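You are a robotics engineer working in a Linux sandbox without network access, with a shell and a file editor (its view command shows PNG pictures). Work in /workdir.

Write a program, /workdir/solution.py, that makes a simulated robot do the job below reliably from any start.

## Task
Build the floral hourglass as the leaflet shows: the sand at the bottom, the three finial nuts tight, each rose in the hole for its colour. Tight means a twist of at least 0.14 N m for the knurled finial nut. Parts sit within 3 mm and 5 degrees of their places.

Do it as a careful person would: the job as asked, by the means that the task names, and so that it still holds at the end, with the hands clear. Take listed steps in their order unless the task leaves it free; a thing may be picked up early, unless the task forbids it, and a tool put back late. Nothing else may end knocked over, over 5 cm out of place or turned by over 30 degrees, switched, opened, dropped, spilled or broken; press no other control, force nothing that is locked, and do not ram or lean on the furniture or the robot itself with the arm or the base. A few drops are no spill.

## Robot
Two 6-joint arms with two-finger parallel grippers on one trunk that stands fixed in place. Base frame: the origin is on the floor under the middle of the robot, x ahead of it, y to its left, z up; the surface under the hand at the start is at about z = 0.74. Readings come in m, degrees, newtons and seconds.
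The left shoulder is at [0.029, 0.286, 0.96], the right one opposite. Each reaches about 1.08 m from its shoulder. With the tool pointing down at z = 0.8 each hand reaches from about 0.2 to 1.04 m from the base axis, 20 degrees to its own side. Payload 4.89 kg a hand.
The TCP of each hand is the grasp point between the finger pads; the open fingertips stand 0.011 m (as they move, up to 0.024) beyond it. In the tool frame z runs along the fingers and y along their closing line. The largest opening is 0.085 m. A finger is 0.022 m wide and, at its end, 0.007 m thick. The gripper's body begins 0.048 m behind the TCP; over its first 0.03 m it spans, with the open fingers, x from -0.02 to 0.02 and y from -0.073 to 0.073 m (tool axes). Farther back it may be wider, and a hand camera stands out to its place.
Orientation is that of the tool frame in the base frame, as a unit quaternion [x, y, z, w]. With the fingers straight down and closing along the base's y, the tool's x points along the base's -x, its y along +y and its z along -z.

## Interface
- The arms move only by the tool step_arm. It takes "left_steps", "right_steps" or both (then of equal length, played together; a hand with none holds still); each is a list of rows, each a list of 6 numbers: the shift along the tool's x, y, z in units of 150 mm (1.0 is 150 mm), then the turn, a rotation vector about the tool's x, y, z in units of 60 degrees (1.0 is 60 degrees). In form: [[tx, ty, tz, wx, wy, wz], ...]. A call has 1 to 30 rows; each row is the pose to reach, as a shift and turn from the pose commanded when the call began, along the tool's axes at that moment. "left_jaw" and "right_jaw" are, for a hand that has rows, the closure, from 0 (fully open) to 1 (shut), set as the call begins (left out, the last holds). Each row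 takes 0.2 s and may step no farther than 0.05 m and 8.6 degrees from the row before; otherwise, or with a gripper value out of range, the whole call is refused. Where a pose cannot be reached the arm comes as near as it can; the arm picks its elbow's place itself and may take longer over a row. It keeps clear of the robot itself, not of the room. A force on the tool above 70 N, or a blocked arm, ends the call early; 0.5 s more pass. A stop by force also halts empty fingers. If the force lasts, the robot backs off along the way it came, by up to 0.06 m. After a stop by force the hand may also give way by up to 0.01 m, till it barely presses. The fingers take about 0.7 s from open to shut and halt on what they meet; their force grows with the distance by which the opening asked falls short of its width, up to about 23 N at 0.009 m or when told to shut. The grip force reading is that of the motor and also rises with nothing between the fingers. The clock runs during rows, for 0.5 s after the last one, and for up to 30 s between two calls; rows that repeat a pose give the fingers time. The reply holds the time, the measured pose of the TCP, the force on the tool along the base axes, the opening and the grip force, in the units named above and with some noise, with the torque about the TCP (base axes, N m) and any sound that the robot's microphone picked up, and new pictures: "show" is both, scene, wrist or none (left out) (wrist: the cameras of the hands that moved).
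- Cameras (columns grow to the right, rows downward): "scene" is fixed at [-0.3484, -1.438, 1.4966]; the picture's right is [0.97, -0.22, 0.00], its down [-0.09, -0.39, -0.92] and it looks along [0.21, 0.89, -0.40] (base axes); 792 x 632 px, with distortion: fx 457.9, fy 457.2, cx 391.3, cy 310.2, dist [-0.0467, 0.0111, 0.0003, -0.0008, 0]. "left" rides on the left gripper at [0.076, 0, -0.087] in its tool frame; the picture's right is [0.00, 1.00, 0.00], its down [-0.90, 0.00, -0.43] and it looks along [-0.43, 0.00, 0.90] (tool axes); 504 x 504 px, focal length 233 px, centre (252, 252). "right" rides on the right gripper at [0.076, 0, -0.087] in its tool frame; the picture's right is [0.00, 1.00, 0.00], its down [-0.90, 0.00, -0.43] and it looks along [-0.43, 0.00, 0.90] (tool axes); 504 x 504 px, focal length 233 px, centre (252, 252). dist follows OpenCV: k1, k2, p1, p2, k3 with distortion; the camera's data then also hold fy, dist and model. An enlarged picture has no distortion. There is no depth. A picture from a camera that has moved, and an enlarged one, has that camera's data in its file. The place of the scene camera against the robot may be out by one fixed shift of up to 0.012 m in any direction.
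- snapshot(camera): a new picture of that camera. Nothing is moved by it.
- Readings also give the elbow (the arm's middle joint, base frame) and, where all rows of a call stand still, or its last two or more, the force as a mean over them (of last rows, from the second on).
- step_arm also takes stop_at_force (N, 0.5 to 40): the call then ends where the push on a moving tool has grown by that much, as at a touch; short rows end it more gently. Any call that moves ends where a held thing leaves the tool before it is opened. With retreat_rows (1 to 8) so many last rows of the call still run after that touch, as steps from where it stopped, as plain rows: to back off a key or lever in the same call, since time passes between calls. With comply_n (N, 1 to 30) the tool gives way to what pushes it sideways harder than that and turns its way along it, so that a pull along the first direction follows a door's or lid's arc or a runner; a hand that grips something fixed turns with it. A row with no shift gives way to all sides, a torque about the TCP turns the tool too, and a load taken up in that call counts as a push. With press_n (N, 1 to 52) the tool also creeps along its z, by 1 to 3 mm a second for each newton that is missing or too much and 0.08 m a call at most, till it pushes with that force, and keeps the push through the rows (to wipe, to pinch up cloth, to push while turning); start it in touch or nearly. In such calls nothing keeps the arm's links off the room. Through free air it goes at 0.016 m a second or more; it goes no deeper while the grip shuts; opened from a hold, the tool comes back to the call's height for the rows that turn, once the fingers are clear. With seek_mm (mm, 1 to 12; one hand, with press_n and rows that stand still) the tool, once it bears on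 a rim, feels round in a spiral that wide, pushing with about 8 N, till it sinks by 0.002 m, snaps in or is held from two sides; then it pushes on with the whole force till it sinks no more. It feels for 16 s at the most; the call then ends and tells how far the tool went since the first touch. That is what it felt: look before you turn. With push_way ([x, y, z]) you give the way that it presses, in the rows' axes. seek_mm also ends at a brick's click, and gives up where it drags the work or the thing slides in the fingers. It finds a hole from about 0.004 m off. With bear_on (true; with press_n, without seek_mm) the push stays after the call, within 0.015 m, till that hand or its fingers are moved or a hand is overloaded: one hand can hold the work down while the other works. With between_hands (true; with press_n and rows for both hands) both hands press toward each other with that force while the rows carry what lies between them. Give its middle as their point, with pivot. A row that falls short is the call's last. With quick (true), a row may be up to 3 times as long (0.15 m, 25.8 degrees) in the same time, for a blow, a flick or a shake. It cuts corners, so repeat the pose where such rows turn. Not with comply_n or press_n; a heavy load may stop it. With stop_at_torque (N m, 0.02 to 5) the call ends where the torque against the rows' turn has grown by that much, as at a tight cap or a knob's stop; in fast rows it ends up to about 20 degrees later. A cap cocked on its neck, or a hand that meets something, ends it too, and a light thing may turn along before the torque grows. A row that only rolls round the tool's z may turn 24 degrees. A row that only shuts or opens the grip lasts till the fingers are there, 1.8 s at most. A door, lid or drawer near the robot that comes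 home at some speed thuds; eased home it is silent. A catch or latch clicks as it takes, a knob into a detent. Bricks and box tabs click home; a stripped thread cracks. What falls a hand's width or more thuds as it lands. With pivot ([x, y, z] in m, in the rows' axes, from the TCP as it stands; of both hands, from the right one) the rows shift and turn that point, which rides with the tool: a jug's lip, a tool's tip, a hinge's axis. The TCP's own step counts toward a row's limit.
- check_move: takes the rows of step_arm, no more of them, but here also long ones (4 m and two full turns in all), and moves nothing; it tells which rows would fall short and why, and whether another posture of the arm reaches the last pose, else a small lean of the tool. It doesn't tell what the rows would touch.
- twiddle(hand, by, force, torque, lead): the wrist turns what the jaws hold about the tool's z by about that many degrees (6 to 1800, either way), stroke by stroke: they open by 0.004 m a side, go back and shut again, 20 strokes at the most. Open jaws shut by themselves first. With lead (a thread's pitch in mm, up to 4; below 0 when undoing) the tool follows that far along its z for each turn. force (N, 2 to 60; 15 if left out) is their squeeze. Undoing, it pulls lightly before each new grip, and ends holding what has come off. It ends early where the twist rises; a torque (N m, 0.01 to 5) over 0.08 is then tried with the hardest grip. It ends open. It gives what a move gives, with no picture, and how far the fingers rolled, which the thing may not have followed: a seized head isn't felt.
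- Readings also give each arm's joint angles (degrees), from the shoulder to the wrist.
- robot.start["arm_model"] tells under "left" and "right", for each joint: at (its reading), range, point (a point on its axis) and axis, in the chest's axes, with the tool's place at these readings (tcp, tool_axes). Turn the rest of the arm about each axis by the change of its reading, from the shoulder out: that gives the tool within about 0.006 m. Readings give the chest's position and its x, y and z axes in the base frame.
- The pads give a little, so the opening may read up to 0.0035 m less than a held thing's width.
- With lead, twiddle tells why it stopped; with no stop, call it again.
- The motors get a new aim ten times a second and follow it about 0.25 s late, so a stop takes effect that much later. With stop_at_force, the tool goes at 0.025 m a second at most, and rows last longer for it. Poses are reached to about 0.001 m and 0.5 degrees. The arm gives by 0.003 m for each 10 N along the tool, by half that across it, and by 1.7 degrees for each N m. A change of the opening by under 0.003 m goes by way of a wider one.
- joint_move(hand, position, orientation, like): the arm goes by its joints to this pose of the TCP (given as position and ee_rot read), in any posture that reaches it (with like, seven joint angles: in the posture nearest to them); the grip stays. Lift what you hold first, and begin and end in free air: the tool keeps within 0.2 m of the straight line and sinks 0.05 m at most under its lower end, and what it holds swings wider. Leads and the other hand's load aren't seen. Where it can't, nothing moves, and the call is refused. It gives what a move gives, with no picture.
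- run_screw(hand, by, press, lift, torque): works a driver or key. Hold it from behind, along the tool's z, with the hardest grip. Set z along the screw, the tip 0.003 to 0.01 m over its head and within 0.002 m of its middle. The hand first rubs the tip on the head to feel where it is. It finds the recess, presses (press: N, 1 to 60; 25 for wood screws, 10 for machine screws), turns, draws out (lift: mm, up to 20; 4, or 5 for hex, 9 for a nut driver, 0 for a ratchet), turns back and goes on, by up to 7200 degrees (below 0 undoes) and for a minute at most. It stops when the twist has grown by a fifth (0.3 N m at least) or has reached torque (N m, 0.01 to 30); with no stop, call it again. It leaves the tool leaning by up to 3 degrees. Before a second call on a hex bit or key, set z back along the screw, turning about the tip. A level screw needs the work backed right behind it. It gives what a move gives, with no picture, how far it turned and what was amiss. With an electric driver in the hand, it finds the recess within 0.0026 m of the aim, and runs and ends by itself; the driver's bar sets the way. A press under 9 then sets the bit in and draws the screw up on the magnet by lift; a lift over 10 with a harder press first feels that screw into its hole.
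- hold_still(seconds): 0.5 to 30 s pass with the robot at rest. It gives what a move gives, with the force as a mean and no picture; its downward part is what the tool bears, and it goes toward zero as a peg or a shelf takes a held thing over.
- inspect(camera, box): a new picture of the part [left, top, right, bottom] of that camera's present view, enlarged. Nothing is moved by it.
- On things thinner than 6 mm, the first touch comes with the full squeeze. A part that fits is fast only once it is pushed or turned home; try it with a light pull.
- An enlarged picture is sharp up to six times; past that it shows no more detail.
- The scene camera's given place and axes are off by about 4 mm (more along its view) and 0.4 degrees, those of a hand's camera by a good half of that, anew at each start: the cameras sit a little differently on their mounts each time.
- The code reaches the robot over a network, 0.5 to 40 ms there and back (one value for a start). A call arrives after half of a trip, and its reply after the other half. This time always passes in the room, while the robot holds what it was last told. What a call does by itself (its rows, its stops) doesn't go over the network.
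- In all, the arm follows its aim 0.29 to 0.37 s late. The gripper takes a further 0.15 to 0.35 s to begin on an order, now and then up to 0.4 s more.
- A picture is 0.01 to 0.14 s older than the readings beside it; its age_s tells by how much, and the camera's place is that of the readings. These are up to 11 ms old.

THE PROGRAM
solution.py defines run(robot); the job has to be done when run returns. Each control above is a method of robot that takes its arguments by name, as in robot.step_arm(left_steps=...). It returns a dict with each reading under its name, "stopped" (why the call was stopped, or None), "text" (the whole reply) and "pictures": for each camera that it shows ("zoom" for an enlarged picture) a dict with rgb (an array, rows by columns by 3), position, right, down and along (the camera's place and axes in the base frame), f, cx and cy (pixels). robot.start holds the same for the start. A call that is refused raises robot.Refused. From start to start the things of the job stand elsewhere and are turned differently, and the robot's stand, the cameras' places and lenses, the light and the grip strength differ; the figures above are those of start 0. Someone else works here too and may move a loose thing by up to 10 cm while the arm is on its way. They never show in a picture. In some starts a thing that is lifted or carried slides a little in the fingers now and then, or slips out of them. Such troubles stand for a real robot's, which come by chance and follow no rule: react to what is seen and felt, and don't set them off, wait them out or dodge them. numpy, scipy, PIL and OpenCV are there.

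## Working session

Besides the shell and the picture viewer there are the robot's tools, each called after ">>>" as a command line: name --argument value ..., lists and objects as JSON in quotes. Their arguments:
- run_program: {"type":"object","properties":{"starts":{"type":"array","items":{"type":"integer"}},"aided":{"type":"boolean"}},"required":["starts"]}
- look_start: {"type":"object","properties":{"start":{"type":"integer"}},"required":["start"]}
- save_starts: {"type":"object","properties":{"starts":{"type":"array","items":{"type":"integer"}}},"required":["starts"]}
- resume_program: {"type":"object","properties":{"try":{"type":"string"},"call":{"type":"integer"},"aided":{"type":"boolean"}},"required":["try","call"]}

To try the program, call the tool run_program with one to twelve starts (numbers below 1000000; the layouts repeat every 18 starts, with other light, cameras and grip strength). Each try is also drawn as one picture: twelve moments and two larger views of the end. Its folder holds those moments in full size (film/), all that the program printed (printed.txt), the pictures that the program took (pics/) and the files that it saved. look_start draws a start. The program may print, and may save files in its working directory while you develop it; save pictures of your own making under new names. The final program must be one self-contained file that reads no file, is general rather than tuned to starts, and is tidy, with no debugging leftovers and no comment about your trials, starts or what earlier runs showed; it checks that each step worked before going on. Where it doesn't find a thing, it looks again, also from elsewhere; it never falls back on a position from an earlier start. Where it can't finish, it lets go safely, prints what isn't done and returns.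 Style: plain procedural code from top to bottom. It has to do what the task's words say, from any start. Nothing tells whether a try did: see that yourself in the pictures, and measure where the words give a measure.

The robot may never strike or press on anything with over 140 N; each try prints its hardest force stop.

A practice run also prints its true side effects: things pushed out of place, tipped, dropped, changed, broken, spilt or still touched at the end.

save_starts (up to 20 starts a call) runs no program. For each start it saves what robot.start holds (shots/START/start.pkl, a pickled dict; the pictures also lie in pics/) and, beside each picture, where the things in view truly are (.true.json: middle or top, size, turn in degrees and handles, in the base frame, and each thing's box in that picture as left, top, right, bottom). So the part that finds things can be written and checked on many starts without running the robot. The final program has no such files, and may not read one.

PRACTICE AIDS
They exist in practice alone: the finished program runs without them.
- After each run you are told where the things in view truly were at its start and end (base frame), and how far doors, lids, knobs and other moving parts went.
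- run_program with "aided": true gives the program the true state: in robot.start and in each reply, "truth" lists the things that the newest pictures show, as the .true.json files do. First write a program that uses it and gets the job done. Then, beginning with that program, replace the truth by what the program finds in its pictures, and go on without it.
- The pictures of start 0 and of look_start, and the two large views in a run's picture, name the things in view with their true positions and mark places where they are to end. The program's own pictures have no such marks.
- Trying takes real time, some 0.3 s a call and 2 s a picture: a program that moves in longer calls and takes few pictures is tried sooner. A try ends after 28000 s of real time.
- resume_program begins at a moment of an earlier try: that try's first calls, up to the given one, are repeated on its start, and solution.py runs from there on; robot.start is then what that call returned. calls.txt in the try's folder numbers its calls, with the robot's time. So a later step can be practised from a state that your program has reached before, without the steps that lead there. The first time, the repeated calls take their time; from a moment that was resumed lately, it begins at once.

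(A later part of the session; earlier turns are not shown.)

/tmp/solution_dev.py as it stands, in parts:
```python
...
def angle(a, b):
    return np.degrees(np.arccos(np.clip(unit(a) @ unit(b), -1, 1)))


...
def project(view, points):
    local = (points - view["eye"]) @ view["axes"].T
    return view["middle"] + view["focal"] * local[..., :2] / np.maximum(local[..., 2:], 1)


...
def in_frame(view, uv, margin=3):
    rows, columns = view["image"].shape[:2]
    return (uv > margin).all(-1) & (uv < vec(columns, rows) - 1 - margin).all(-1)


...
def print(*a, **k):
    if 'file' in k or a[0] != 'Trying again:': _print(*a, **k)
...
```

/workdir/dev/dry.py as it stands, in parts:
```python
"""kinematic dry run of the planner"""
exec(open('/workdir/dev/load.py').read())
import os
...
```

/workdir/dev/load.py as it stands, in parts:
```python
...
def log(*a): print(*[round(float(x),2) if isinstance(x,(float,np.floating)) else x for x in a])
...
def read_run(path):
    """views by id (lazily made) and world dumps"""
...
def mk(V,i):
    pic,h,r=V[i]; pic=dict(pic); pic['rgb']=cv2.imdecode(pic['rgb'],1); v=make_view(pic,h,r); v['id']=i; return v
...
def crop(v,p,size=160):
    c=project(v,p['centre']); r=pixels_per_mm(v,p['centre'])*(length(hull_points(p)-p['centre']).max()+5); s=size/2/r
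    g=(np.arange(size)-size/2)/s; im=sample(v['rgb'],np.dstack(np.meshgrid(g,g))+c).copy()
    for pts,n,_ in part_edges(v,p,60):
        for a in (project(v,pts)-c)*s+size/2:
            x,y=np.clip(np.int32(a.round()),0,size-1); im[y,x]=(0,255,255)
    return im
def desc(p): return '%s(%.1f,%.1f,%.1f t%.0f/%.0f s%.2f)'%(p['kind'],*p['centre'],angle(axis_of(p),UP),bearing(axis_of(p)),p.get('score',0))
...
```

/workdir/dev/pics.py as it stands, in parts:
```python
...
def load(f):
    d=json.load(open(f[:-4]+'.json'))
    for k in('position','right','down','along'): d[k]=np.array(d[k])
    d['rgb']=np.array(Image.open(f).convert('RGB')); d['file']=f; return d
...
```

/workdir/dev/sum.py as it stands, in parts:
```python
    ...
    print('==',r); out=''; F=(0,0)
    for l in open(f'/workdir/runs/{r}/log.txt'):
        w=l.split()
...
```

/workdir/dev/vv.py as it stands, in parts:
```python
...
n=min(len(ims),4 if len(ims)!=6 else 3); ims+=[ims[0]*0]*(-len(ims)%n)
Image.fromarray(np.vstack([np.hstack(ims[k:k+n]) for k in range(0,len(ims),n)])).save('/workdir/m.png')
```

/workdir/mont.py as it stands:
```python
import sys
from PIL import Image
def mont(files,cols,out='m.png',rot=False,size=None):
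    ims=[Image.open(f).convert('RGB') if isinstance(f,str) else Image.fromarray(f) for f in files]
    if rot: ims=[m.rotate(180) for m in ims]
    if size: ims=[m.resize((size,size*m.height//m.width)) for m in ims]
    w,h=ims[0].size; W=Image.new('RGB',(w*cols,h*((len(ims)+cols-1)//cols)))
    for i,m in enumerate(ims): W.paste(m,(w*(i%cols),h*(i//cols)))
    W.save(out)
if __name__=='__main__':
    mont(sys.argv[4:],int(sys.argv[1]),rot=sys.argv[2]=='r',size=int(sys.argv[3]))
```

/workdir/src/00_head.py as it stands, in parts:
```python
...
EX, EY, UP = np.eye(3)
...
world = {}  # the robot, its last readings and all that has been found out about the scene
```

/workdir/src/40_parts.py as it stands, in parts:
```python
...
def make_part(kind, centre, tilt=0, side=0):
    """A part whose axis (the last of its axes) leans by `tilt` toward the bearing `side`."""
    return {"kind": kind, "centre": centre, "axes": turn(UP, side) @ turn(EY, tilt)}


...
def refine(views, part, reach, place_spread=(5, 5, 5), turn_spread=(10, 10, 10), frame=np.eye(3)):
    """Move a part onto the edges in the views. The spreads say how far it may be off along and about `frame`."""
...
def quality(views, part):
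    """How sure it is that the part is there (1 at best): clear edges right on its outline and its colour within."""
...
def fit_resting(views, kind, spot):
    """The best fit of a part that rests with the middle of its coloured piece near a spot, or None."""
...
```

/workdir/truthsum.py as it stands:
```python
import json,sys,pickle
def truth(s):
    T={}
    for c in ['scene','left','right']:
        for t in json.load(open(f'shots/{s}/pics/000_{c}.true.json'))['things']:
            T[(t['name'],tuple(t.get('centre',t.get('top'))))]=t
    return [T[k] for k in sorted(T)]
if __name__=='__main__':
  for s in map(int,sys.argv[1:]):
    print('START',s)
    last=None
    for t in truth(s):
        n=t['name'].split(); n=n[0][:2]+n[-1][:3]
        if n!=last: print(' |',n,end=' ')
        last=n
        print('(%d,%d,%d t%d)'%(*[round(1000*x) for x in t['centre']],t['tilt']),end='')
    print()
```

>>> run_program --starts '[73,75,76,77,78,79,85,82,81]'

```text
start 73: the program ran to its end; ended at 1176 s after 754 calls; force stops 0; side effects: none; picture: runs/024_start73/film.png
truly, at the start (base frame, m): sand glass middle [0.844, 0.14, 0.791], turned -91.0 degrees; brass top cup middle [0.733, -0.25, 0.764], turned -90.0 degrees; fluted pillar sleeve middle [0.479, 0.34, 0.762], turned 13.0 degrees; fluted pillar sleeve middle [0.644, 0.168, 0.771], turned 84.0 degrees; large pearl bead middle [0.512, 0.101, 0.757], turned 75.0 degrees; fluted pillar sleeve middle [0.468, 0.248, 0.762], turned -63.0 degrees; fluted pillar sleeve middle [0.583, 0.062, 0.771], turned -152.0 degrees; large pearl bead middle [0.467, 0.049, 0.748], turned 33.0 degrees; fluted pillar sleeve middle [0.573, 0.153, 0.771], turned -45.0 degrees; fluted pillar sleeve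 middle [0.462, 0.185, 0.762], turned 52.0 degrees; large pearl bead middle [0.484, -0.005, 0.748], turned -6.0 degrees; marble top plate middle [0.718, 0.265, 0.775], turned -90.0 degrees; pink silk rose head middle [0.749, -0.418, 0.773], turned 46.0 degrees; cream silk rose head middle [0.624, -0.373, 0.76], turned 95.0 degrees; pink silk rose head middle [0.548, -0.435, 0.76], turned -36.0 degrees; cream silk rose head middle [0.708, -0.479, 0.752], turned -84.0 degrees
truly, at the end (base frame, m): sand glass middle [0.679, -0.05, 0.825], turned -94.0 degrees; fluted pillar sleeve middle [0.656, -0.089, 0.857], turned -107.0 degrees; fluted pillar sleeve middle [0.655, -0.012, 0.795], turned 23.0 degrees; large pearl bead middle [0.655, -0.011, 0.826], turned 25.0 degrees; fluted pillar sleeve middle [0.722, -0.05, 0.795], turned -50.0 degrees; fluted pillar sleeve middle [0.656, -0.012, 0.857], turned 145.0 degrees; large pearl bead middle [0.722, -0.049, 0.826], turned 49.0 degrees; fluted pillar sleeve middle [0.721, -0.05, 0.857], turned -64.0 degrees; fluted pillar sleeve middle [0.656, -0.089, 0.795], turned -50.0 degrees; large pearl bead middle [0.656, -0.088, 0.826], turned 65.0 degrees; marble top plate middle [0.679, -0.05, 0.894], turned -90.0 degrees; pink silk rose head middle [0.647, -0.135, 0.777], turned 151.0 degrees; cream silk rose head middle [0.696, -0.154, 0.777], turned 75.0 degrees; pink silk rose head middle [0.695, 0.055, 0.777], turned -165.0 degrees; cream silk rose head middle [0.648, 0.035, 0.777], turned 86.0 degrees; orange silk rose head middle [0.678, -0.05, 0.912], turned -106.0 degrees
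The hourglass is built.

start 75: the program ran to its end; ended at 1436 s after 900 calls; force stops 0; side effects: none; picture: runs/024_start75/film.png
truly, at the start (base frame, m): sand glass middle [0.58, 0.147, 0.801], turned -172.0 degrees; brass top cup middle [0.533, -0.25, 0.764], turned -90.0 degrees; fluted pillar sleeve middle [0.318, 0.159, 0.771], turned 107.0 degrees; fluted pillar sleeve middle [0.332, 0.225, 0.771], turned 25.0 degrees; large pearl bead middle [0.581, 0.057, 0.757], turned -151.0 degrees; fluted pillar sleeve middle [0.285, 0.302, 0.762], turned 60.0 degrees; fluted pillar sleeve middle [0.36, 0.353, 0.771], turned 160.0 degrees; large pearl bead middle [0.279, -0.13, 0.748], turned -75.0 degrees; fluted pillar sleeve middle [0.439, 0.442, 0.762], turned 158.0 degrees; fluted pillar sleeve middle [0.368, -0.009, 0.771], turned -114.0 degrees; large pearl bead middle [0.329, -0.291, 0.757], turned -3.0 degrees; marble top plate middle [0.518, 0.265, 0.775], turned -90.0 degrees; pink silk rose head middle [0.379, -0.049, 0.76], turned -178.0 degrees; cream silk rose head middle [0.404, -0.275, 0.761], turned -73.0 degrees; pink silk rose head middle [0.573, -0.332, 0.76], turned 91.0 degrees; cream silk rose head middle [0.506, -0.512, 0.752], turned 15.0 degrees
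truly, at the end (base frame, m): sand glass middle [0.478, -0.049, 0.825], turned -172.0 degrees; brass top cup middle [0.477, -0.049, 0.875], turned -30.0 degrees; fluted pillar sleeve middle [0.456, -0.087, 0.857], turned 2.0 degrees; fluted pillar sleeve middle [0.521, -0.049, 0.857], turned 13.0 degrees; large pearl bead middle [0.455, -0.011, 0.826], turned 168.0 degrees; fluted pillar sleeve middle [0.456, -0.087, 0.795], turned -43.0 degrees; fluted pillar sleeve middle [0.456, -0.011, 0.857], turned 116.0 degrees; large pearl bead middle [0.521, -0.049, 0.826], turned -64.0 degrees; fluted pillar sleeve middle [0.456, -0.011, 0.795], turned -120.0 degrees; fluted pillar sleeve middle [0.522, -0.049, 0.795], turned -31.0 degrees; large pearl bead middle [0.456, -0.087, 0.826], turned -97.0 degrees; marble top plate middle [0.478, -0.048, 0.894], turned -90.0 degrees; pink silk rose head middle [0.495, 0.056, 0.777], turned 76.0 degrees; cream silk rose head middle [0.495, -0.154, 0.777], turned 137.0 degrees; pink silk rose head middle [0.448, -0.133, 0.777], turned 45.0 degrees; cream silk rose head middle [0.447, 0.037, 0.777], turned -142.0 degrees
Trying again: the nut has turned in the fingers
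Trying again: there is no room to put the cream rose as it is held
The hourglass is built.

start 76: the program ran to its end; ended at 1185 s after 780 calls; force stops 0; side effects: none; picture: runs/024_start76/film.png
truly, at the start (base frame, m): sand glass middle [0.617, 0.154, 0.801], turned -179.0 degrees; brass top cup middle [0.733, -0.25, 0.764], turned -90.0 degrees; fluted pillar sleeve middle [0.574, 0.283, 0.771], turned -56.0 degrees; fluted pillar sleeve middle [0.588, 0.027, 0.771], turned 100.0 degrees; large pearl bead middle [0.835, 0.312, 0.748], turned -95.0 degrees; fluted pillar sleeve middle [0.474, 0.116, 0.746], turned 100.0 degrees; fluted pillar sleeve middle [0.81, 0.01, 0.762], turned 107.0 degrees; large pearl bead middle [0.677, 0.179, 0.757], turned 139.0 degrees; fluted pillar sleeve middle [0.584, 0.093, 0.771], turned 165.0 degrees; fluted pillar sleeve middle [0.55, 0.048, 0.771], turned 67.0 degrees; large pearl bead middle [0.515, -0.264, 0.757], turned 42.0 degrees; marble top plate middle [0.718, 0.265, 0.775], turned -90.0 degrees; pink silk rose head middle [0.51, -0.47, 0.752], turned -84.0 degrees; cream silk rose head middle [0.801, -0.151, 0.756], turned -54.0 degrees; pink silk rose head middle [0.725, -0.4, 0.76], turned -57.0 degrees; cream silk rose head middle [0.801, -0.365, 0.756], turned -39.0 degrees
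truly, at the end (base frame, m): sand glass middle [0.678, -0.05, 0.825], turned -179.0 degrees; fluted pillar sleeve middle [0.656, -0.089, 0.795], turned -8.0 degrees; fluted pillar sleeve middle [0.722, -0.05, 0.795], turned 116.0 degrees; large pearl bead middle [0.656, -0.012, 0.826], turned -170.0 degrees; fluted pillar sleeve middle [0.656, -0.088, 0.857], turned 98.0 degrees; fluted pillar sleeve middle [0.656, -0.012, 0.857], turned 49.0 degrees; large pearl bead middle [0.722, -0.05, 0.826], turned 139.0 degrees; fluted pillar sleeve middle [0.657, -0.012, 0.795], turned 109.0 degrees; fluted pillar sleeve middle [0.722, -0.051, 0.857], turned 67.0 degrees; large pearl bead middle [0.656, -0.089, 0.826], turned 89.0 degrees; marble top plate middle [0.678, -0.05, 0.894], turned -90.0 degrees; pink silk rose head middle [0.697, 0.055, 0.777], turned 43.0 degrees; cream silk rose head middle [0.647, 0.035, 0.777], turned -90.0 degrees; pink silk rose head middle [0.648, -0.135, 0.777], turned 1.0 degrees; cream silk rose head middle [0.697, -0.156, 0.777], turned 119.0 degrees; orange silk rose head middle [0.678, -0.05, 0.912], turned -180.0 degrees
The hourglass is built.

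start 77: the program ran to its end; ended at 1196 s after 777 calls; force stops 0; side effects: none; picture: runs/024_start77/film.png
truly, at the start (base frame, m): sand glass middle [0.849, 0.112, 0.795], turned -155.0 degrees; brass top cup middle [0.733, -0.25, 0.764], turned -90.0 degrees; fluted pillar sleeve middle [0.668, 0.379, 0.762], turned 107.0 degrees; fluted pillar sleeve middle [0.589, 0.053, 0.771], turned 15.0 degrees; large pearl bead middle [0.461, -0.146, 0.748], turned -128.0 degrees; fluted pillar sleeve middle [0.558, 0.386, 0.762], turned 65.0 degrees; fluted pillar sleeve middle [0.503, 0.156, 0.771], turned -64.0 degrees; large pearl bead middle [0.878, 0.193, 0.748], turned -88.0 degrees; fluted pillar sleeve middle [0.504, 0.092, 0.771], turned 55.0 degrees; fluted pillar sleeve middle [0.466, 0.363, 0.762], turned 121.0 degrees; large pearl bead middle [0.511, 0.308, 0.757], turned -66.0 degrees; marble top plate middle [0.718, 0.265, 0.775], turned -90.0 degrees; pink silk rose head middle [0.892, -0.36, 0.751], turned -119.0 degrees; cream silk rose head middle [0.471, -0.434, 0.764], turned 75.0 degrees; pink silk rose head middle [0.521, -0.298, 0.761], turned -172.0 degrees; cream silk rose head middle [0.81, -0.106, 0.751], turned 143.0 degrees
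truly, at the end (base frame, m): sand glass middle [0.679, -0.051, 0.825], turned -160.0 degrees; fluted pillar sleeve middle [0.723, -0.051, 0.857], turned 164.0 degrees; fluted pillar sleeve middle [0.656, -0.013, 0.795], turned -17.0 degrees; large pearl bead middle [0.723, -0.051, 0.826], turned -133.0 degrees; fluted pillar sleeve middle [0.657, -0.089, 0.795], turned -12.0 degrees; fluted pillar sleeve middle [0.657, -0.013, 0.857], turned -108.0 degrees; large pearl bead middle [0.657, -0.013, 0.826], turned -135.0 degrees; fluted pillar sleeve middle [0.656, -0.09, 0.857], turned 126.0 degrees; fluted pillar sleeve middle [0.723, -0.051, 0.795], turned 137.0 degrees; large pearl bead middle [0.656, -0.089, 0.826], turned -171.0 degrees; marble top plate middle [0.679, -0.052, 0.894], turned -90.0 degrees; pink silk rose head middle [0.697, 0.053, 0.777], turned 46.0 degrees; cream silk rose head middle [0.697, -0.157, 0.777], turned 138.0 degrees; pink silk rose head middle [0.648, -0.137, 0.777], turned -144.0 degrees; cream silk rose head middle [0.649, 0.033, 0.777], turned 59.0 degrees; orange silk rose head middle [0.679, -0.052, 0.912], turned 135.0 degrees
The hourglass is built.

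start 78: the program ran to its end; ended at 1251 s after 813 calls; force stops 0; side effects: none; picture: runs/024_start78/film.png
truly, at the start (base frame, m): sand glass middle [0.759, 0.161, 0.801], turned -13.0 degrees; brass top cup middle [0.733, -0.25, 0.764], turned -90.0 degrees; fluted pillar sleeve middle [0.78, 0.099, 0.771], turned -157.0 degrees; fluted pillar sleeve middle [0.827, 0.162, 0.762], turned 88.0 degrees; large pearl bead middle [0.774, -0.088, 0.757], turned -19.0 degrees; fluted pillar sleeve middle [0.677, 0.18, 0.771], turned -126.0 degrees; fluted pillar sleeve middle [0.819, 0.018, 0.762], turned -110.0 degrees; large pearl bead middle [0.585, 0.2, 0.757], turned -120.0 degrees; fluted pillar sleeve middle [0.473, 0.322, 0.746], turned 89.0 degrees; fluted pillar sleeve middle [0.716, 0.389, 0.762], turned 158.0 degrees; large pearl bead middle [0.484, 0.101, 0.748], turned 85.0 degrees; marble top plate middle [0.718, 0.265, 0.775], turned -90.0 degrees; pink silk rose head middle [0.578, -0.486, 0.751], turned 145.0 degrees; cream silk rose head middle [0.571, -0.414, 0.76], turned -61.0 degrees; pink silk rose head middle [0.776, -0.352, 0.76], turned 56.0 degrees; cream silk rose head middle [0.811, -0.512, 0.751], turned -124.0 degrees
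truly, at the end (base frame, m): sand glass middle [0.679, -0.049, 0.825], turned -69.0 degrees; fluted pillar sleeve middle [0.656, -0.012, 0.857], turned -37.0 degrees; fluted pillar sleeve middle [0.656, -0.088, 0.795], turned -35.0 degrees; large pearl bead middle [0.657, -0.011, 0.826], turned 80.0 degrees; fluted pillar sleeve middle [0.723, -0.05, 0.795], turned -113.0 degrees; fluted pillar sleeve middle [0.722, -0.05, 0.857], turned -111.0 degrees; large pearl bead middle [0.722, -0.05, 0.826], turned -109.0 degrees; fluted pillar sleeve middle [0.656, -0.088, 0.857], turned 82.0 degrees; fluted pillar sleeve middle [0.657, -0.012, 0.795], turned 148.0 degrees; large pearl bead middle [0.656, -0.088, 0.826], turned 140.0 degrees; marble top plate middle [0.678, -0.05, 0.894], turned -90.0 degrees; pink silk rose head middle [0.696, 0.055, 0.777], turned -30.0 degrees; cream silk rose head middle [0.696, -0.155, 0.777], turned 60.0 degrees; pink silk rose head middle [0.648, -0.134, 0.777], turned -58.0 degrees; cream silk rose head middle [0.647, 0.035, 0.777], turned -133.0 degrees; orange silk rose head middle [0.677, -0.05, 0.912], turned 104.0 degrees
The hourglass is built.

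start 79: the program ran to its end; ended at 1273 s after 796 calls; force stops 0; side effects: none; picture: runs/024_start79/film.png
truly, at the start (base frame, m): sand glass middle [0.847, 0.011, 0.801], turned -175.0 degrees; brass top cup middle [0.783, -0.25, 0.764], turned -90.0 degrees; fluted pillar sleeve middle [0.515, 0.088, 0.762], turned 60.0 degrees; fluted pillar sleeve middle [0.694, 0.118, 0.771], turned 169.0 degrees; large pearl bead middle [0.699, 0.358, 0.757], turned -99.0 degrees; fluted pillar sleeve middle [0.627, 0.088, 0.771], turned 86.0 degrees; fluted pillar sleeve middle [0.872, 0.26, 0.746], turned 74.0 degrees; large pearl bead middle [0.536, 0.237, 0.748], turned 15.0 degrees; fluted pillar sleeve middle [0.628, 0.255, 0.771], turned -36.0 degrees; fluted pillar sleeve middle [0.646, 0.163, 0.771], turned 5.0 degrees; large pearl bead middle [0.55, 0.309, 0.757], turned -9.0 degrees; marble top plate middle [0.768, 0.265, 0.775], turned -90.0 degrees; pink silk rose head middle [0.642, -0.336, 0.76], turned -175.0 degrees; cream silk rose head middle [0.686, -0.445, 0.761], turned 80.0 degrees; pink silk rose head middle [0.579, -0.299, 0.773], turned -130.0 degrees; cream silk rose head middle [0.681, -0.508, 0.752], turned 115.0 degrees
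truly, at the end (base frame, m): sand glass middle [0.728, -0.05, 0.825], turned 126.0 degrees; fluted pillar sleeve middle [0.772, -0.05, 0.857], turned 71.0 degrees; fluted pillar sleeve middle [0.772, -0.05, 0.795], turned 53.0 degrees; large pearl bead middle [0.772, -0.05, 0.826], turned 134.0 degrees; fluted pillar sleeve middle [0.706, -0.088, 0.795], turned -39.0 degrees; fluted pillar sleeve middle [0.706, -0.088, 0.857], turned -138.0 degrees; large pearl bead middle [0.706, -0.088, 0.826], turned 76.0 degrees; fluted pillar sleeve middle [0.706, -0.012, 0.857], turned -94.0 degrees; fluted pillar sleeve middle [0.706, -0.012, 0.795], turned -49.0 degrees; large pearl bead middle [0.706, -0.012, 0.826], turned -58.0 degrees; marble top plate middle [0.728, -0.05, 0.894], turned -90.0 degrees; pink silk rose head middle [0.746, 0.055, 0.777], turned 16.0 degrees; cream silk rose head middle [0.746, -0.155, 0.777], turned 176.0 degrees; pink silk rose head middle [0.698, -0.135, 0.777], turned -58.0 degrees; cream silk rose head middle [0.697, 0.035, 0.777], turned -129.0 degrees; orange silk rose head middle [0.728, -0.05, 0.912], turned -167.0 degrees
The hourglass is built.

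start 85: the program ran to its end; ended at 1440 s after 975 calls; force stops 0; side effects: none; picture: runs/024_start85/film.png
truly, at the start (base frame, m): sand glass middle [0.855, 0.016, 0.79], turned 72.0 degrees; brass top cup middle [0.733, -0.25, 0.764], turned -90.0 degrees; fluted pillar sleeve middle [0.487, 0.381, 0.762], turned -160.0 degrees; fluted pillar sleeve middle [0.566, 0.145, 0.771], turned 10.0 degrees; large pearl bead middle [0.618, 0.16, 0.757], turned -29.0 degrees; fluted pillar sleeve middle [0.528, 0.39, 0.762], turned -176.0 degrees; fluted pillar sleeve middle [0.805, 0.134, 0.762], turned -148.0 degrees; large pearl bead middle [0.505, -0.126, 0.757], turned 91.0 degrees; fluted pillar sleeve middle [0.632, 0.293, 0.771], turned 167.0 degrees; fluted pillar sleeve middle [0.469, 0.214, 0.762], turned 47.0 degrees; large pearl bead middle [0.812, -0.162, 0.748], turned 1.0 degrees; marble top plate middle [0.718, 0.265, 0.775], turned -90.0 degrees; pink silk rose head middle [0.649, -0.28, 0.76], turned 60.0 degrees; cream silk rose head middle [0.562, -0.465, 0.756], turned -24.0 degrees; pink silk rose head middle [0.802, -0.276, 0.756], turned 149.0 degrees; cream silk rose head middle [0.721, -0.445, 0.76], turned -15.0 degrees
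truly, at the end (base frame, m): sand glass middle [0.68, -0.049, 0.825], turned 21.0 degrees; fluted pillar sleeve middle [0.723, -0.049, 0.857], turned -98.0 degrees; fluted pillar sleeve middle [0.658, -0.088, 0.795], turned -97.0 degrees; large pearl bead middle [0.724, -0.049, 0.826], turned -44.0 degrees; fluted pillar sleeve middle [0.657, -0.012, 0.795], turned 140.0 degrees; fluted pillar sleeve middle [0.658, -0.088, 0.857], turned -90.0 degrees; large pearl bead middle [0.658, -0.088, 0.826], turned 129.0 degrees; fluted pillar sleeve middle [0.656, -0.011, 0.857], turned 107.0 degrees; fluted pillar sleeve middle [0.723, -0.049, 0.795], turned 82.0 degrees; large pearl bead middle [0.657, -0.011, 0.826], turned 116.0 degrees; marble top plate middle [0.679, -0.048, 0.894], turned -89.0 degrees; pink silk rose head middle [0.696, 0.056, 0.777], turned -106.0 degrees; cream silk rose head middle [0.648, 0.035, 0.777], turned 30.0 degrees; pink silk rose head middle [0.651, -0.135, 0.777], turned 178.0 degrees; cream silk rose head middle [0.698, -0.155, 0.777], turned -150.0 degrees; orange silk rose head middle [0.679, -0.049, 0.912], turned -107.0 degrees
Trying again: the nut is not where it was
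Trying again: the cream rose did not come up
Trying again: the right arm was stopped on its way: stopped in row 12 (right hand): the held thing left the tool; the commanded pose is now the measured one
Trying again: the cream rose slipped out
The hourglass is built.

start 82: the program ran to its end; ended at 1370 s after 864 calls; force stops 0; side effects: none; picture: runs/024_start82/film.png
truly, at the start (base frame, m): sand glass middle [0.579, 0.134, 0.801], turned 81.0 degrees; brass top cup middle [0.533, -0.25, 0.764], turned -90.0 degrees; fluted pillar sleeve middle [0.426, 0.181, 0.771], turned -164.0 degrees; fluted pillar sleeve middle [0.461, 0.383, 0.746], turned -1.0 degrees; large pearl bead middle [0.267, -0.207, 0.748], turned 77.0 degrees; fluted pillar sleeve middle [0.309, -0.043, 0.771], turned -77.0 degrees; large pearl bead middle [0.496, 0.132, 0.757], turned -124.0 degrees; fluted pillar sleeve middle [0.304, 0.408, 0.762], turned 77.0 degrees; fluted pillar sleeve middle [0.64, 0.157, 0.762], turned 69.0 degrees; marble top plate middle [0.518, 0.265, 0.775], turned -90.0 degrees; pink silk rose head middle [0.585, -0.279, 0.773], turned 37.0 degrees; cream silk rose head middle [0.355, -0.28, 0.76], turned -53.0 degrees; pink silk rose head middle [0.405, -0.296, 0.76], turned -140.0 degrees; cream silk rose head middle [0.339, -0.454, 0.757], turned 26.0 degrees; orange silk rose head middle [0.582, -0.438, 0.76], turned 105.0 degrees; knurled finial nut middle [0.267, -0.145, 0.751], turned 25.0 degrees
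truly, at the end (base frame, m): sand glass middle [0.478, -0.05, 0.825], turned 81.0 degrees; fluted pillar sleeve middle [0.457, -0.089, 0.795], turned 62.0 degrees; fluted pillar sleeve middle [0.456, -0.088, 0.857], turned 40.0 degrees; large pearl bead middle [0.456, -0.011, 0.826], turned -154.0 degrees; fluted pillar sleeve middle [0.456, -0.012, 0.857], turned 53.0 degrees; fluted pillar sleeve middle [0.522, -0.051, 0.857], turned -21.0 degrees; large pearl bead middle [0.522, -0.051, 0.826], turned -111.0 degrees; fluted pillar sleeve middle [0.523, -0.051, 0.795], turned 42.0 degrees; fluted pillar sleeve middle [0.457, -0.012, 0.795], turned -1.0 degrees; large pearl bead middle [0.457, -0.088, 0.826], turned 36.0 degrees; marble top plate middle [0.479, -0.05, 0.894], turned -90.0 degrees; pink silk rose head middle [0.448, -0.136, 0.777], turned 58.0 degrees; cream silk rose head middle [0.495, -0.155, 0.777], turned 15.0 degrees; pink silk rose head middle [0.496, 0.055, 0.777], turned -104.0 degrees; cream silk rose head middle [0.449, 0.036, 0.777], turned -120.0 degrees; orange silk rose head middle [0.478, -0.05, 0.912], turned 178.0 degrees
The hourglass is built.

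start 81: the program ran to its end; ended at 1478 s after 937 calls; force stops 0; side effects: none; picture: runs/024_start81/film.png
truly, at the start (base frame, m): sand glass middle [0.953, 0.09, 0.786], turned -53.0 degrees; brass top cup middle [0.833, -0.25, 0.764], turned -90.0 degrees; fluted pillar sleeve middle [0.603, 0.296, 0.771], turned -15.0 degrees; fluted pillar sleeve middle [0.625, 0.014, 0.771], turned 69.0 degrees; large pearl bead middle [0.712, 0.196, 0.757], turned -8.0 degrees; fluted pillar sleeve middle [0.684, 0.09, 0.771], turned -63.0 degrees; fluted pillar sleeve middle [0.628, 0.331, 0.771], turned -163.0 degrees; large pearl bead middle [0.733, 0.345, 0.757], turned 142.0 degrees; fluted pillar sleeve middle [0.595, 0.383, 0.762], turned 3.0 degrees; fluted pillar sleeve middle [0.609, 0.167, 0.771], turned -43.0 degrees; large pearl bead middle [0.684, -0.028, 0.757], turned 69.0 degrees; marble top plate middle [0.818, 0.265, 0.775], turned -90.0 degrees; pink silk rose head middle [0.909, -0.115, 0.752], turned 52.0 degrees; cream silk rose head middle [0.602, -0.058, 0.761], turned 0.0 degrees; pink silk rose head middle [0.893, -0.38, 0.757], turned -63.0 degrees; cream silk rose head middle [0.803, -0.481, 0.752], turned -126.0 degrees
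truly, at the end (base frame, m): sand glass middle [0.778, -0.051, 0.825], turned 159.0 degrees; fluted pillar sleeve middle [0.756, -0.089, 0.857], turned 42.0 degrees; fluted pillar sleeve middle [0.822, -0.051, 0.857], turned 83.0 degrees; large pearl bead middle [0.757, -0.089, 0.826], turned 170.0 degrees; fluted pillar sleeve middle [0.823, -0.05, 0.795], turned -74.0 degrees; fluted pillar sleeve middle [0.757, -0.013, 0.795], turned 154.0 degrees; large pearl bead middle [0.757, -0.013, 0.826], turned 142.0 degrees; fluted pillar sleeve middle [0.756, -0.089, 0.795], turned -55.0 degrees; fluted pillar sleeve middle [0.757, -0.013, 0.857], turned -101.0 degrees; large pearl bead middle [0.822, -0.051, 0.826], turned 34.0 degrees; marble top plate middle [0.779, -0.051, 0.894], turned -90.0 degrees; pink silk rose head middle [0.797, 0.054, 0.777], turned 108.0 degrees; cream silk rose head middle [0.796, -0.155, 0.777], turned -141.0 degrees; pink silk rose head middle [0.748, -0.136, 0.777], turned 119.0 degrees; cream silk rose head middle [0.749, 0.034, 0.777], turned -52.0 degrees; orange silk rose head middle [0.779, -0.051, 0.912], turned -130.0 degrees
Trying again: the cream rose is not where it was
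Trying again: the cream rose slipped out
The hourglass is built.
```

```bash
cd /workdir; python3 dev/sum.py $(ls runs | grep ^024) | grep "SET\|==\|ASID\|NO:\|SEA\|GIVE\|F[0-9][0-9]@\| h.* h.* h" | cut -c1-330; grep -B12 -A12 "did not come up" runs/024_start85/log.txt | grep -v " v \| e \[" | cut -c1-230; grep -h "  lift" runs/024*/log.txt | tr -d '[]' | awk '$3>1{printf "%d ",$3}'
```

```text
== 024_start73
== 024_start75
 184 sleev SEA b8 [t0 .87 l-1] h885 b9 . . s08 
 380 bead [t0 .94 r-2] h665 b9 . . s30 SEA b9 
 630 nut [t0 .85 r-2] h876 b9 F6 th-2.65 th-0.44 th0.15 th0.34 h(-0,-0,0|8)876 SETB: turned in the fingers [t0 .92 r-2] h787 b9 F5 th4.44/2/2/2/1/1 tw-0.2:0! s87 
1186 cream [t63 .79 r-6] h(-2,-0,2|4)342 b9 SETB:eam rose as it is held [t64 .85 r-3] h535 b9(-0.4,0.3,-0.2) . F0 s25 
== 024_start76
== 024_start77
== 024_start78
 317 bead [t0 .91 r-1] h68 b9 . . s40 SEA b9 F6@279
== 024_start79
1041 cream [t64 .89 r-3] h717 b9 . F0 s03 SEA b8(-0.4,0.1,-0.2) [t46 .46 r-2] h(-10,-0,11|45)080 b9(0.3,-0.1,0.3) . F0 s17 
== 024_start81
1227 cream [t63 .00 SETB:se is not where it was SEA b8(0,-0.5,0.1) [t63 .63 r-3] h985 b9 . F1 s12 SEA b8(0.1,-0.7,0.1) [t51 .63 r-5] SET s01 SEA b8 
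== 024_start82
 309 bead [t0 .83 r-2] h65 b9 . . s20 SEA b9 
 551 plate [t0 .90 l-1] h34 b9 F15 h44 b9 F15 F15 F15 F15 h57 b9 . F-0 s87 
== 024_start85
 601 nut [t0 .00 SETB:ut is not where it was SEA b8 [t0 .90 r-2] h787 b9 F5 th1.97 th5.74/3/1/1/1/0 tw0.1:1! s97 
 761 nut [t0 .86 r-2] h657 b9 F5 th1.46 th3.95/4/3/3/2/0 tw-0.1:223! s87 F13@597
1125 cream [t67 .89 r-3] h797 b9 . F-0 s14 SEA b7 [t48 .67 r-5] SETB:m rose did not come up SETB:s now the measured one SET SEA b9(1,0.5,0.2) [t64 .77 r-12S] [t62 .83 r-3] h746 b8(0.3,-0.1,0.4) . F1 s14 SEA b7(-0.3,0.1,-0.4) 
1213.5   last look cream(689.4,-158.1,790.6 t48/24 s0.45) 0.32 269
1214.6       . 808 r 2 {} [ 700.3 -159.2  857.8] F [-0.6, 0.6, 0.8] Tz 0.03 gap 55.3 j7 -40.8 
1218.2       . 809 r 15 {'stop_at_force': 5} [ 698.2 -158.7  810.6] F [0.1, -0.2, 0.3] Tz 0.03 gap 55.3 j7 -40.7 
1219.8       . 810 r 1 {'right_jaw': 1.0} [ 698.8 -159.1  811.5] F [3.3, -3.0, 1.1] Tz -0.02 gap 31.8 j7 -40.9 
1219.8   gripped 31.8 39 [-0.8  0.   1.2]
1221.2       . 811 r 4 {'stop_at_force': 12} [ 698.5 -158.8  812.1] F [1.2, -2.8, 0.0] Tz 0.03 gap 31.2 j7 -41.0 stopped in row 4 (right hand): the force on the tool changed by as much as was asked; the commanded pose now lies on 
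1221.2 SETBACK the cream rose did not come up
1221.2   deliver 225.38
1221.2     route 4 20 65.0
1224.3       . 812 r 12 {} [ 626.1 -271.   804.4] F [-0.4, -0.4, -0.1] Tz 0.01 gap 0.0 j7 -40.2 stopped in row 12 (right hand): the held thing left the tool; the commanded pose is now the measured one
1224.3 SETBACK the right arm was stopped on its way: stopped in row 12 (right hand): the held thing left the tool; the commanded pose is now the measured one
1224.3 SETBACK the cream rose slipped out
1224.3 SEARCH 0
1224.3     route 4 20 -242.24
1226.7       . 813 r 9 {'right_jaw': 0.0} [ 499.1 -359.6 1044.6] F [-0.7, -0.3, 0.4] Tz -0.03 gap 84.8 j7 -90.8 
1229.5       . 814 l 11 {} [ 608.9   37.  1092.3] F [-0.1, 0.4, 0.3] Tz 0.0 gap 85.1 j7 23.1 
1229.5       . 814 r 11 {} [ 609.4 -472.5 1100. ] F [-1.7, 0.6, 0.2] Tz -0.04 gap 84.8 j7 -19.5 
90 95 54 45 74 78 32 6 101 67 17 58 30 72 43 25 14 4 43 7 67 101 89 66 92 96 47 54 54 10 91 34 16 76 74 68 73 53 57 48 92 29 55 30 59 37 48 54 54 27 90 43 49 88 79 91 48 90 25 19 20 88 29 53 70 85 85 
```

```bash
cd /workdir && export OMP_NUM_THREADS=1 OPENBLAS_NUM_THREADS=1 && cat > /tmp/t.py <<'EOF'
exec(open('/workdir/dev/load.py').read())
from PIL import Image
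import re
ims=[]
for r in ('024_start79','024_start81','024_start85','024_start82','024_start75'):
    V,W=read_run(r); L=open(f'/workdir/runs/{r}/log.txt').read().splitlines()
    for i,l in enumerate(L):
        if '  seated' in l and 'SEARCH' in L[i+1]:
            t=float(l.split()[0]); ids=eval(l[l.rindex('['):])
            tag,w,rep=[w for w in W if w[2]['clock']<t][-1]; world.update(w); world.pop('held',0); world['reply']=rep
            seat=[s for s in world['seats'] if not s['done']][0]; part=dict(make_part(seat['kind'],seat['centre']),planted=True)
            row=[]
            for k in ids:
                v=mk(V,k); f=refine([v],part,2.5,(1.5,1.5,1),(2,2,2)); row.append(crop(v,f,200))
            S=[mk(V,k) for k in range(ids[1]+1,ids[1]+19)]
            S=[v for v in S if in_frame(v,project(v,seat['centre']),20)]; S=sorted(S,key=lambda v:angle(v['eye']-seat['centre'],UP))[:6]
            f=refine(S,part,2.5,(1.5,1.5,1),(2,2,2)); g=fit_resting(S,seat['kind'],seat['centre'])
            print(r,seat['kind'],desc(f),[round(quality([v],f),2) for v in S],g and desc(g))
            row+=[crop(S[0],f,200),crop(S[3],f,200)]; ims.append(np.hstack(row)); break
Image.fromarray(np.vstack(ims)).save('/workdir/m.png')
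EOF
python3 /tmp/t.py
```

```text
024_start79 cream cream(746.1,-155.6,778.8 t1/-154 s0.84) [0.91, 0.89, 0.86, 0.87, 0.54, 0.81] cream(749.2,-150.0,790.2 t42/-120 s0.55)
024_start81 cream cream(797.4,-157.0,779.2 t1/-129 s0.72) [0.69, 0.79, 0.8, 0.53, 0.63, 0.74] cream(806.0,-168.4,782.1 t51/128 s0.53)
024_start85 cream cream(697.3,-154.8,777.9 t1/136 s0.86) [0.79, 0.92, 0.86, 0.77, 0.87, 0.87] cream(705.8,-164.8,779.8 t45/129 s0.59)
024_start82 bead bead(456.0,-11.5,825.9 t1/148 s0.59) [0.38, 0.81, 0.0, 0.75, 0.71, 0.54] bead(464.1,-17.8,784.8 t0/85 s0.19)
024_start75 bead bead(455.9,-87.4,825.2 t1/-107 s0.66) [0.62, 0.26, 0.8, 0.57, 0.58, 0.85] bead(454.3,-81.1,780.2 t90/36 s0.13)
```

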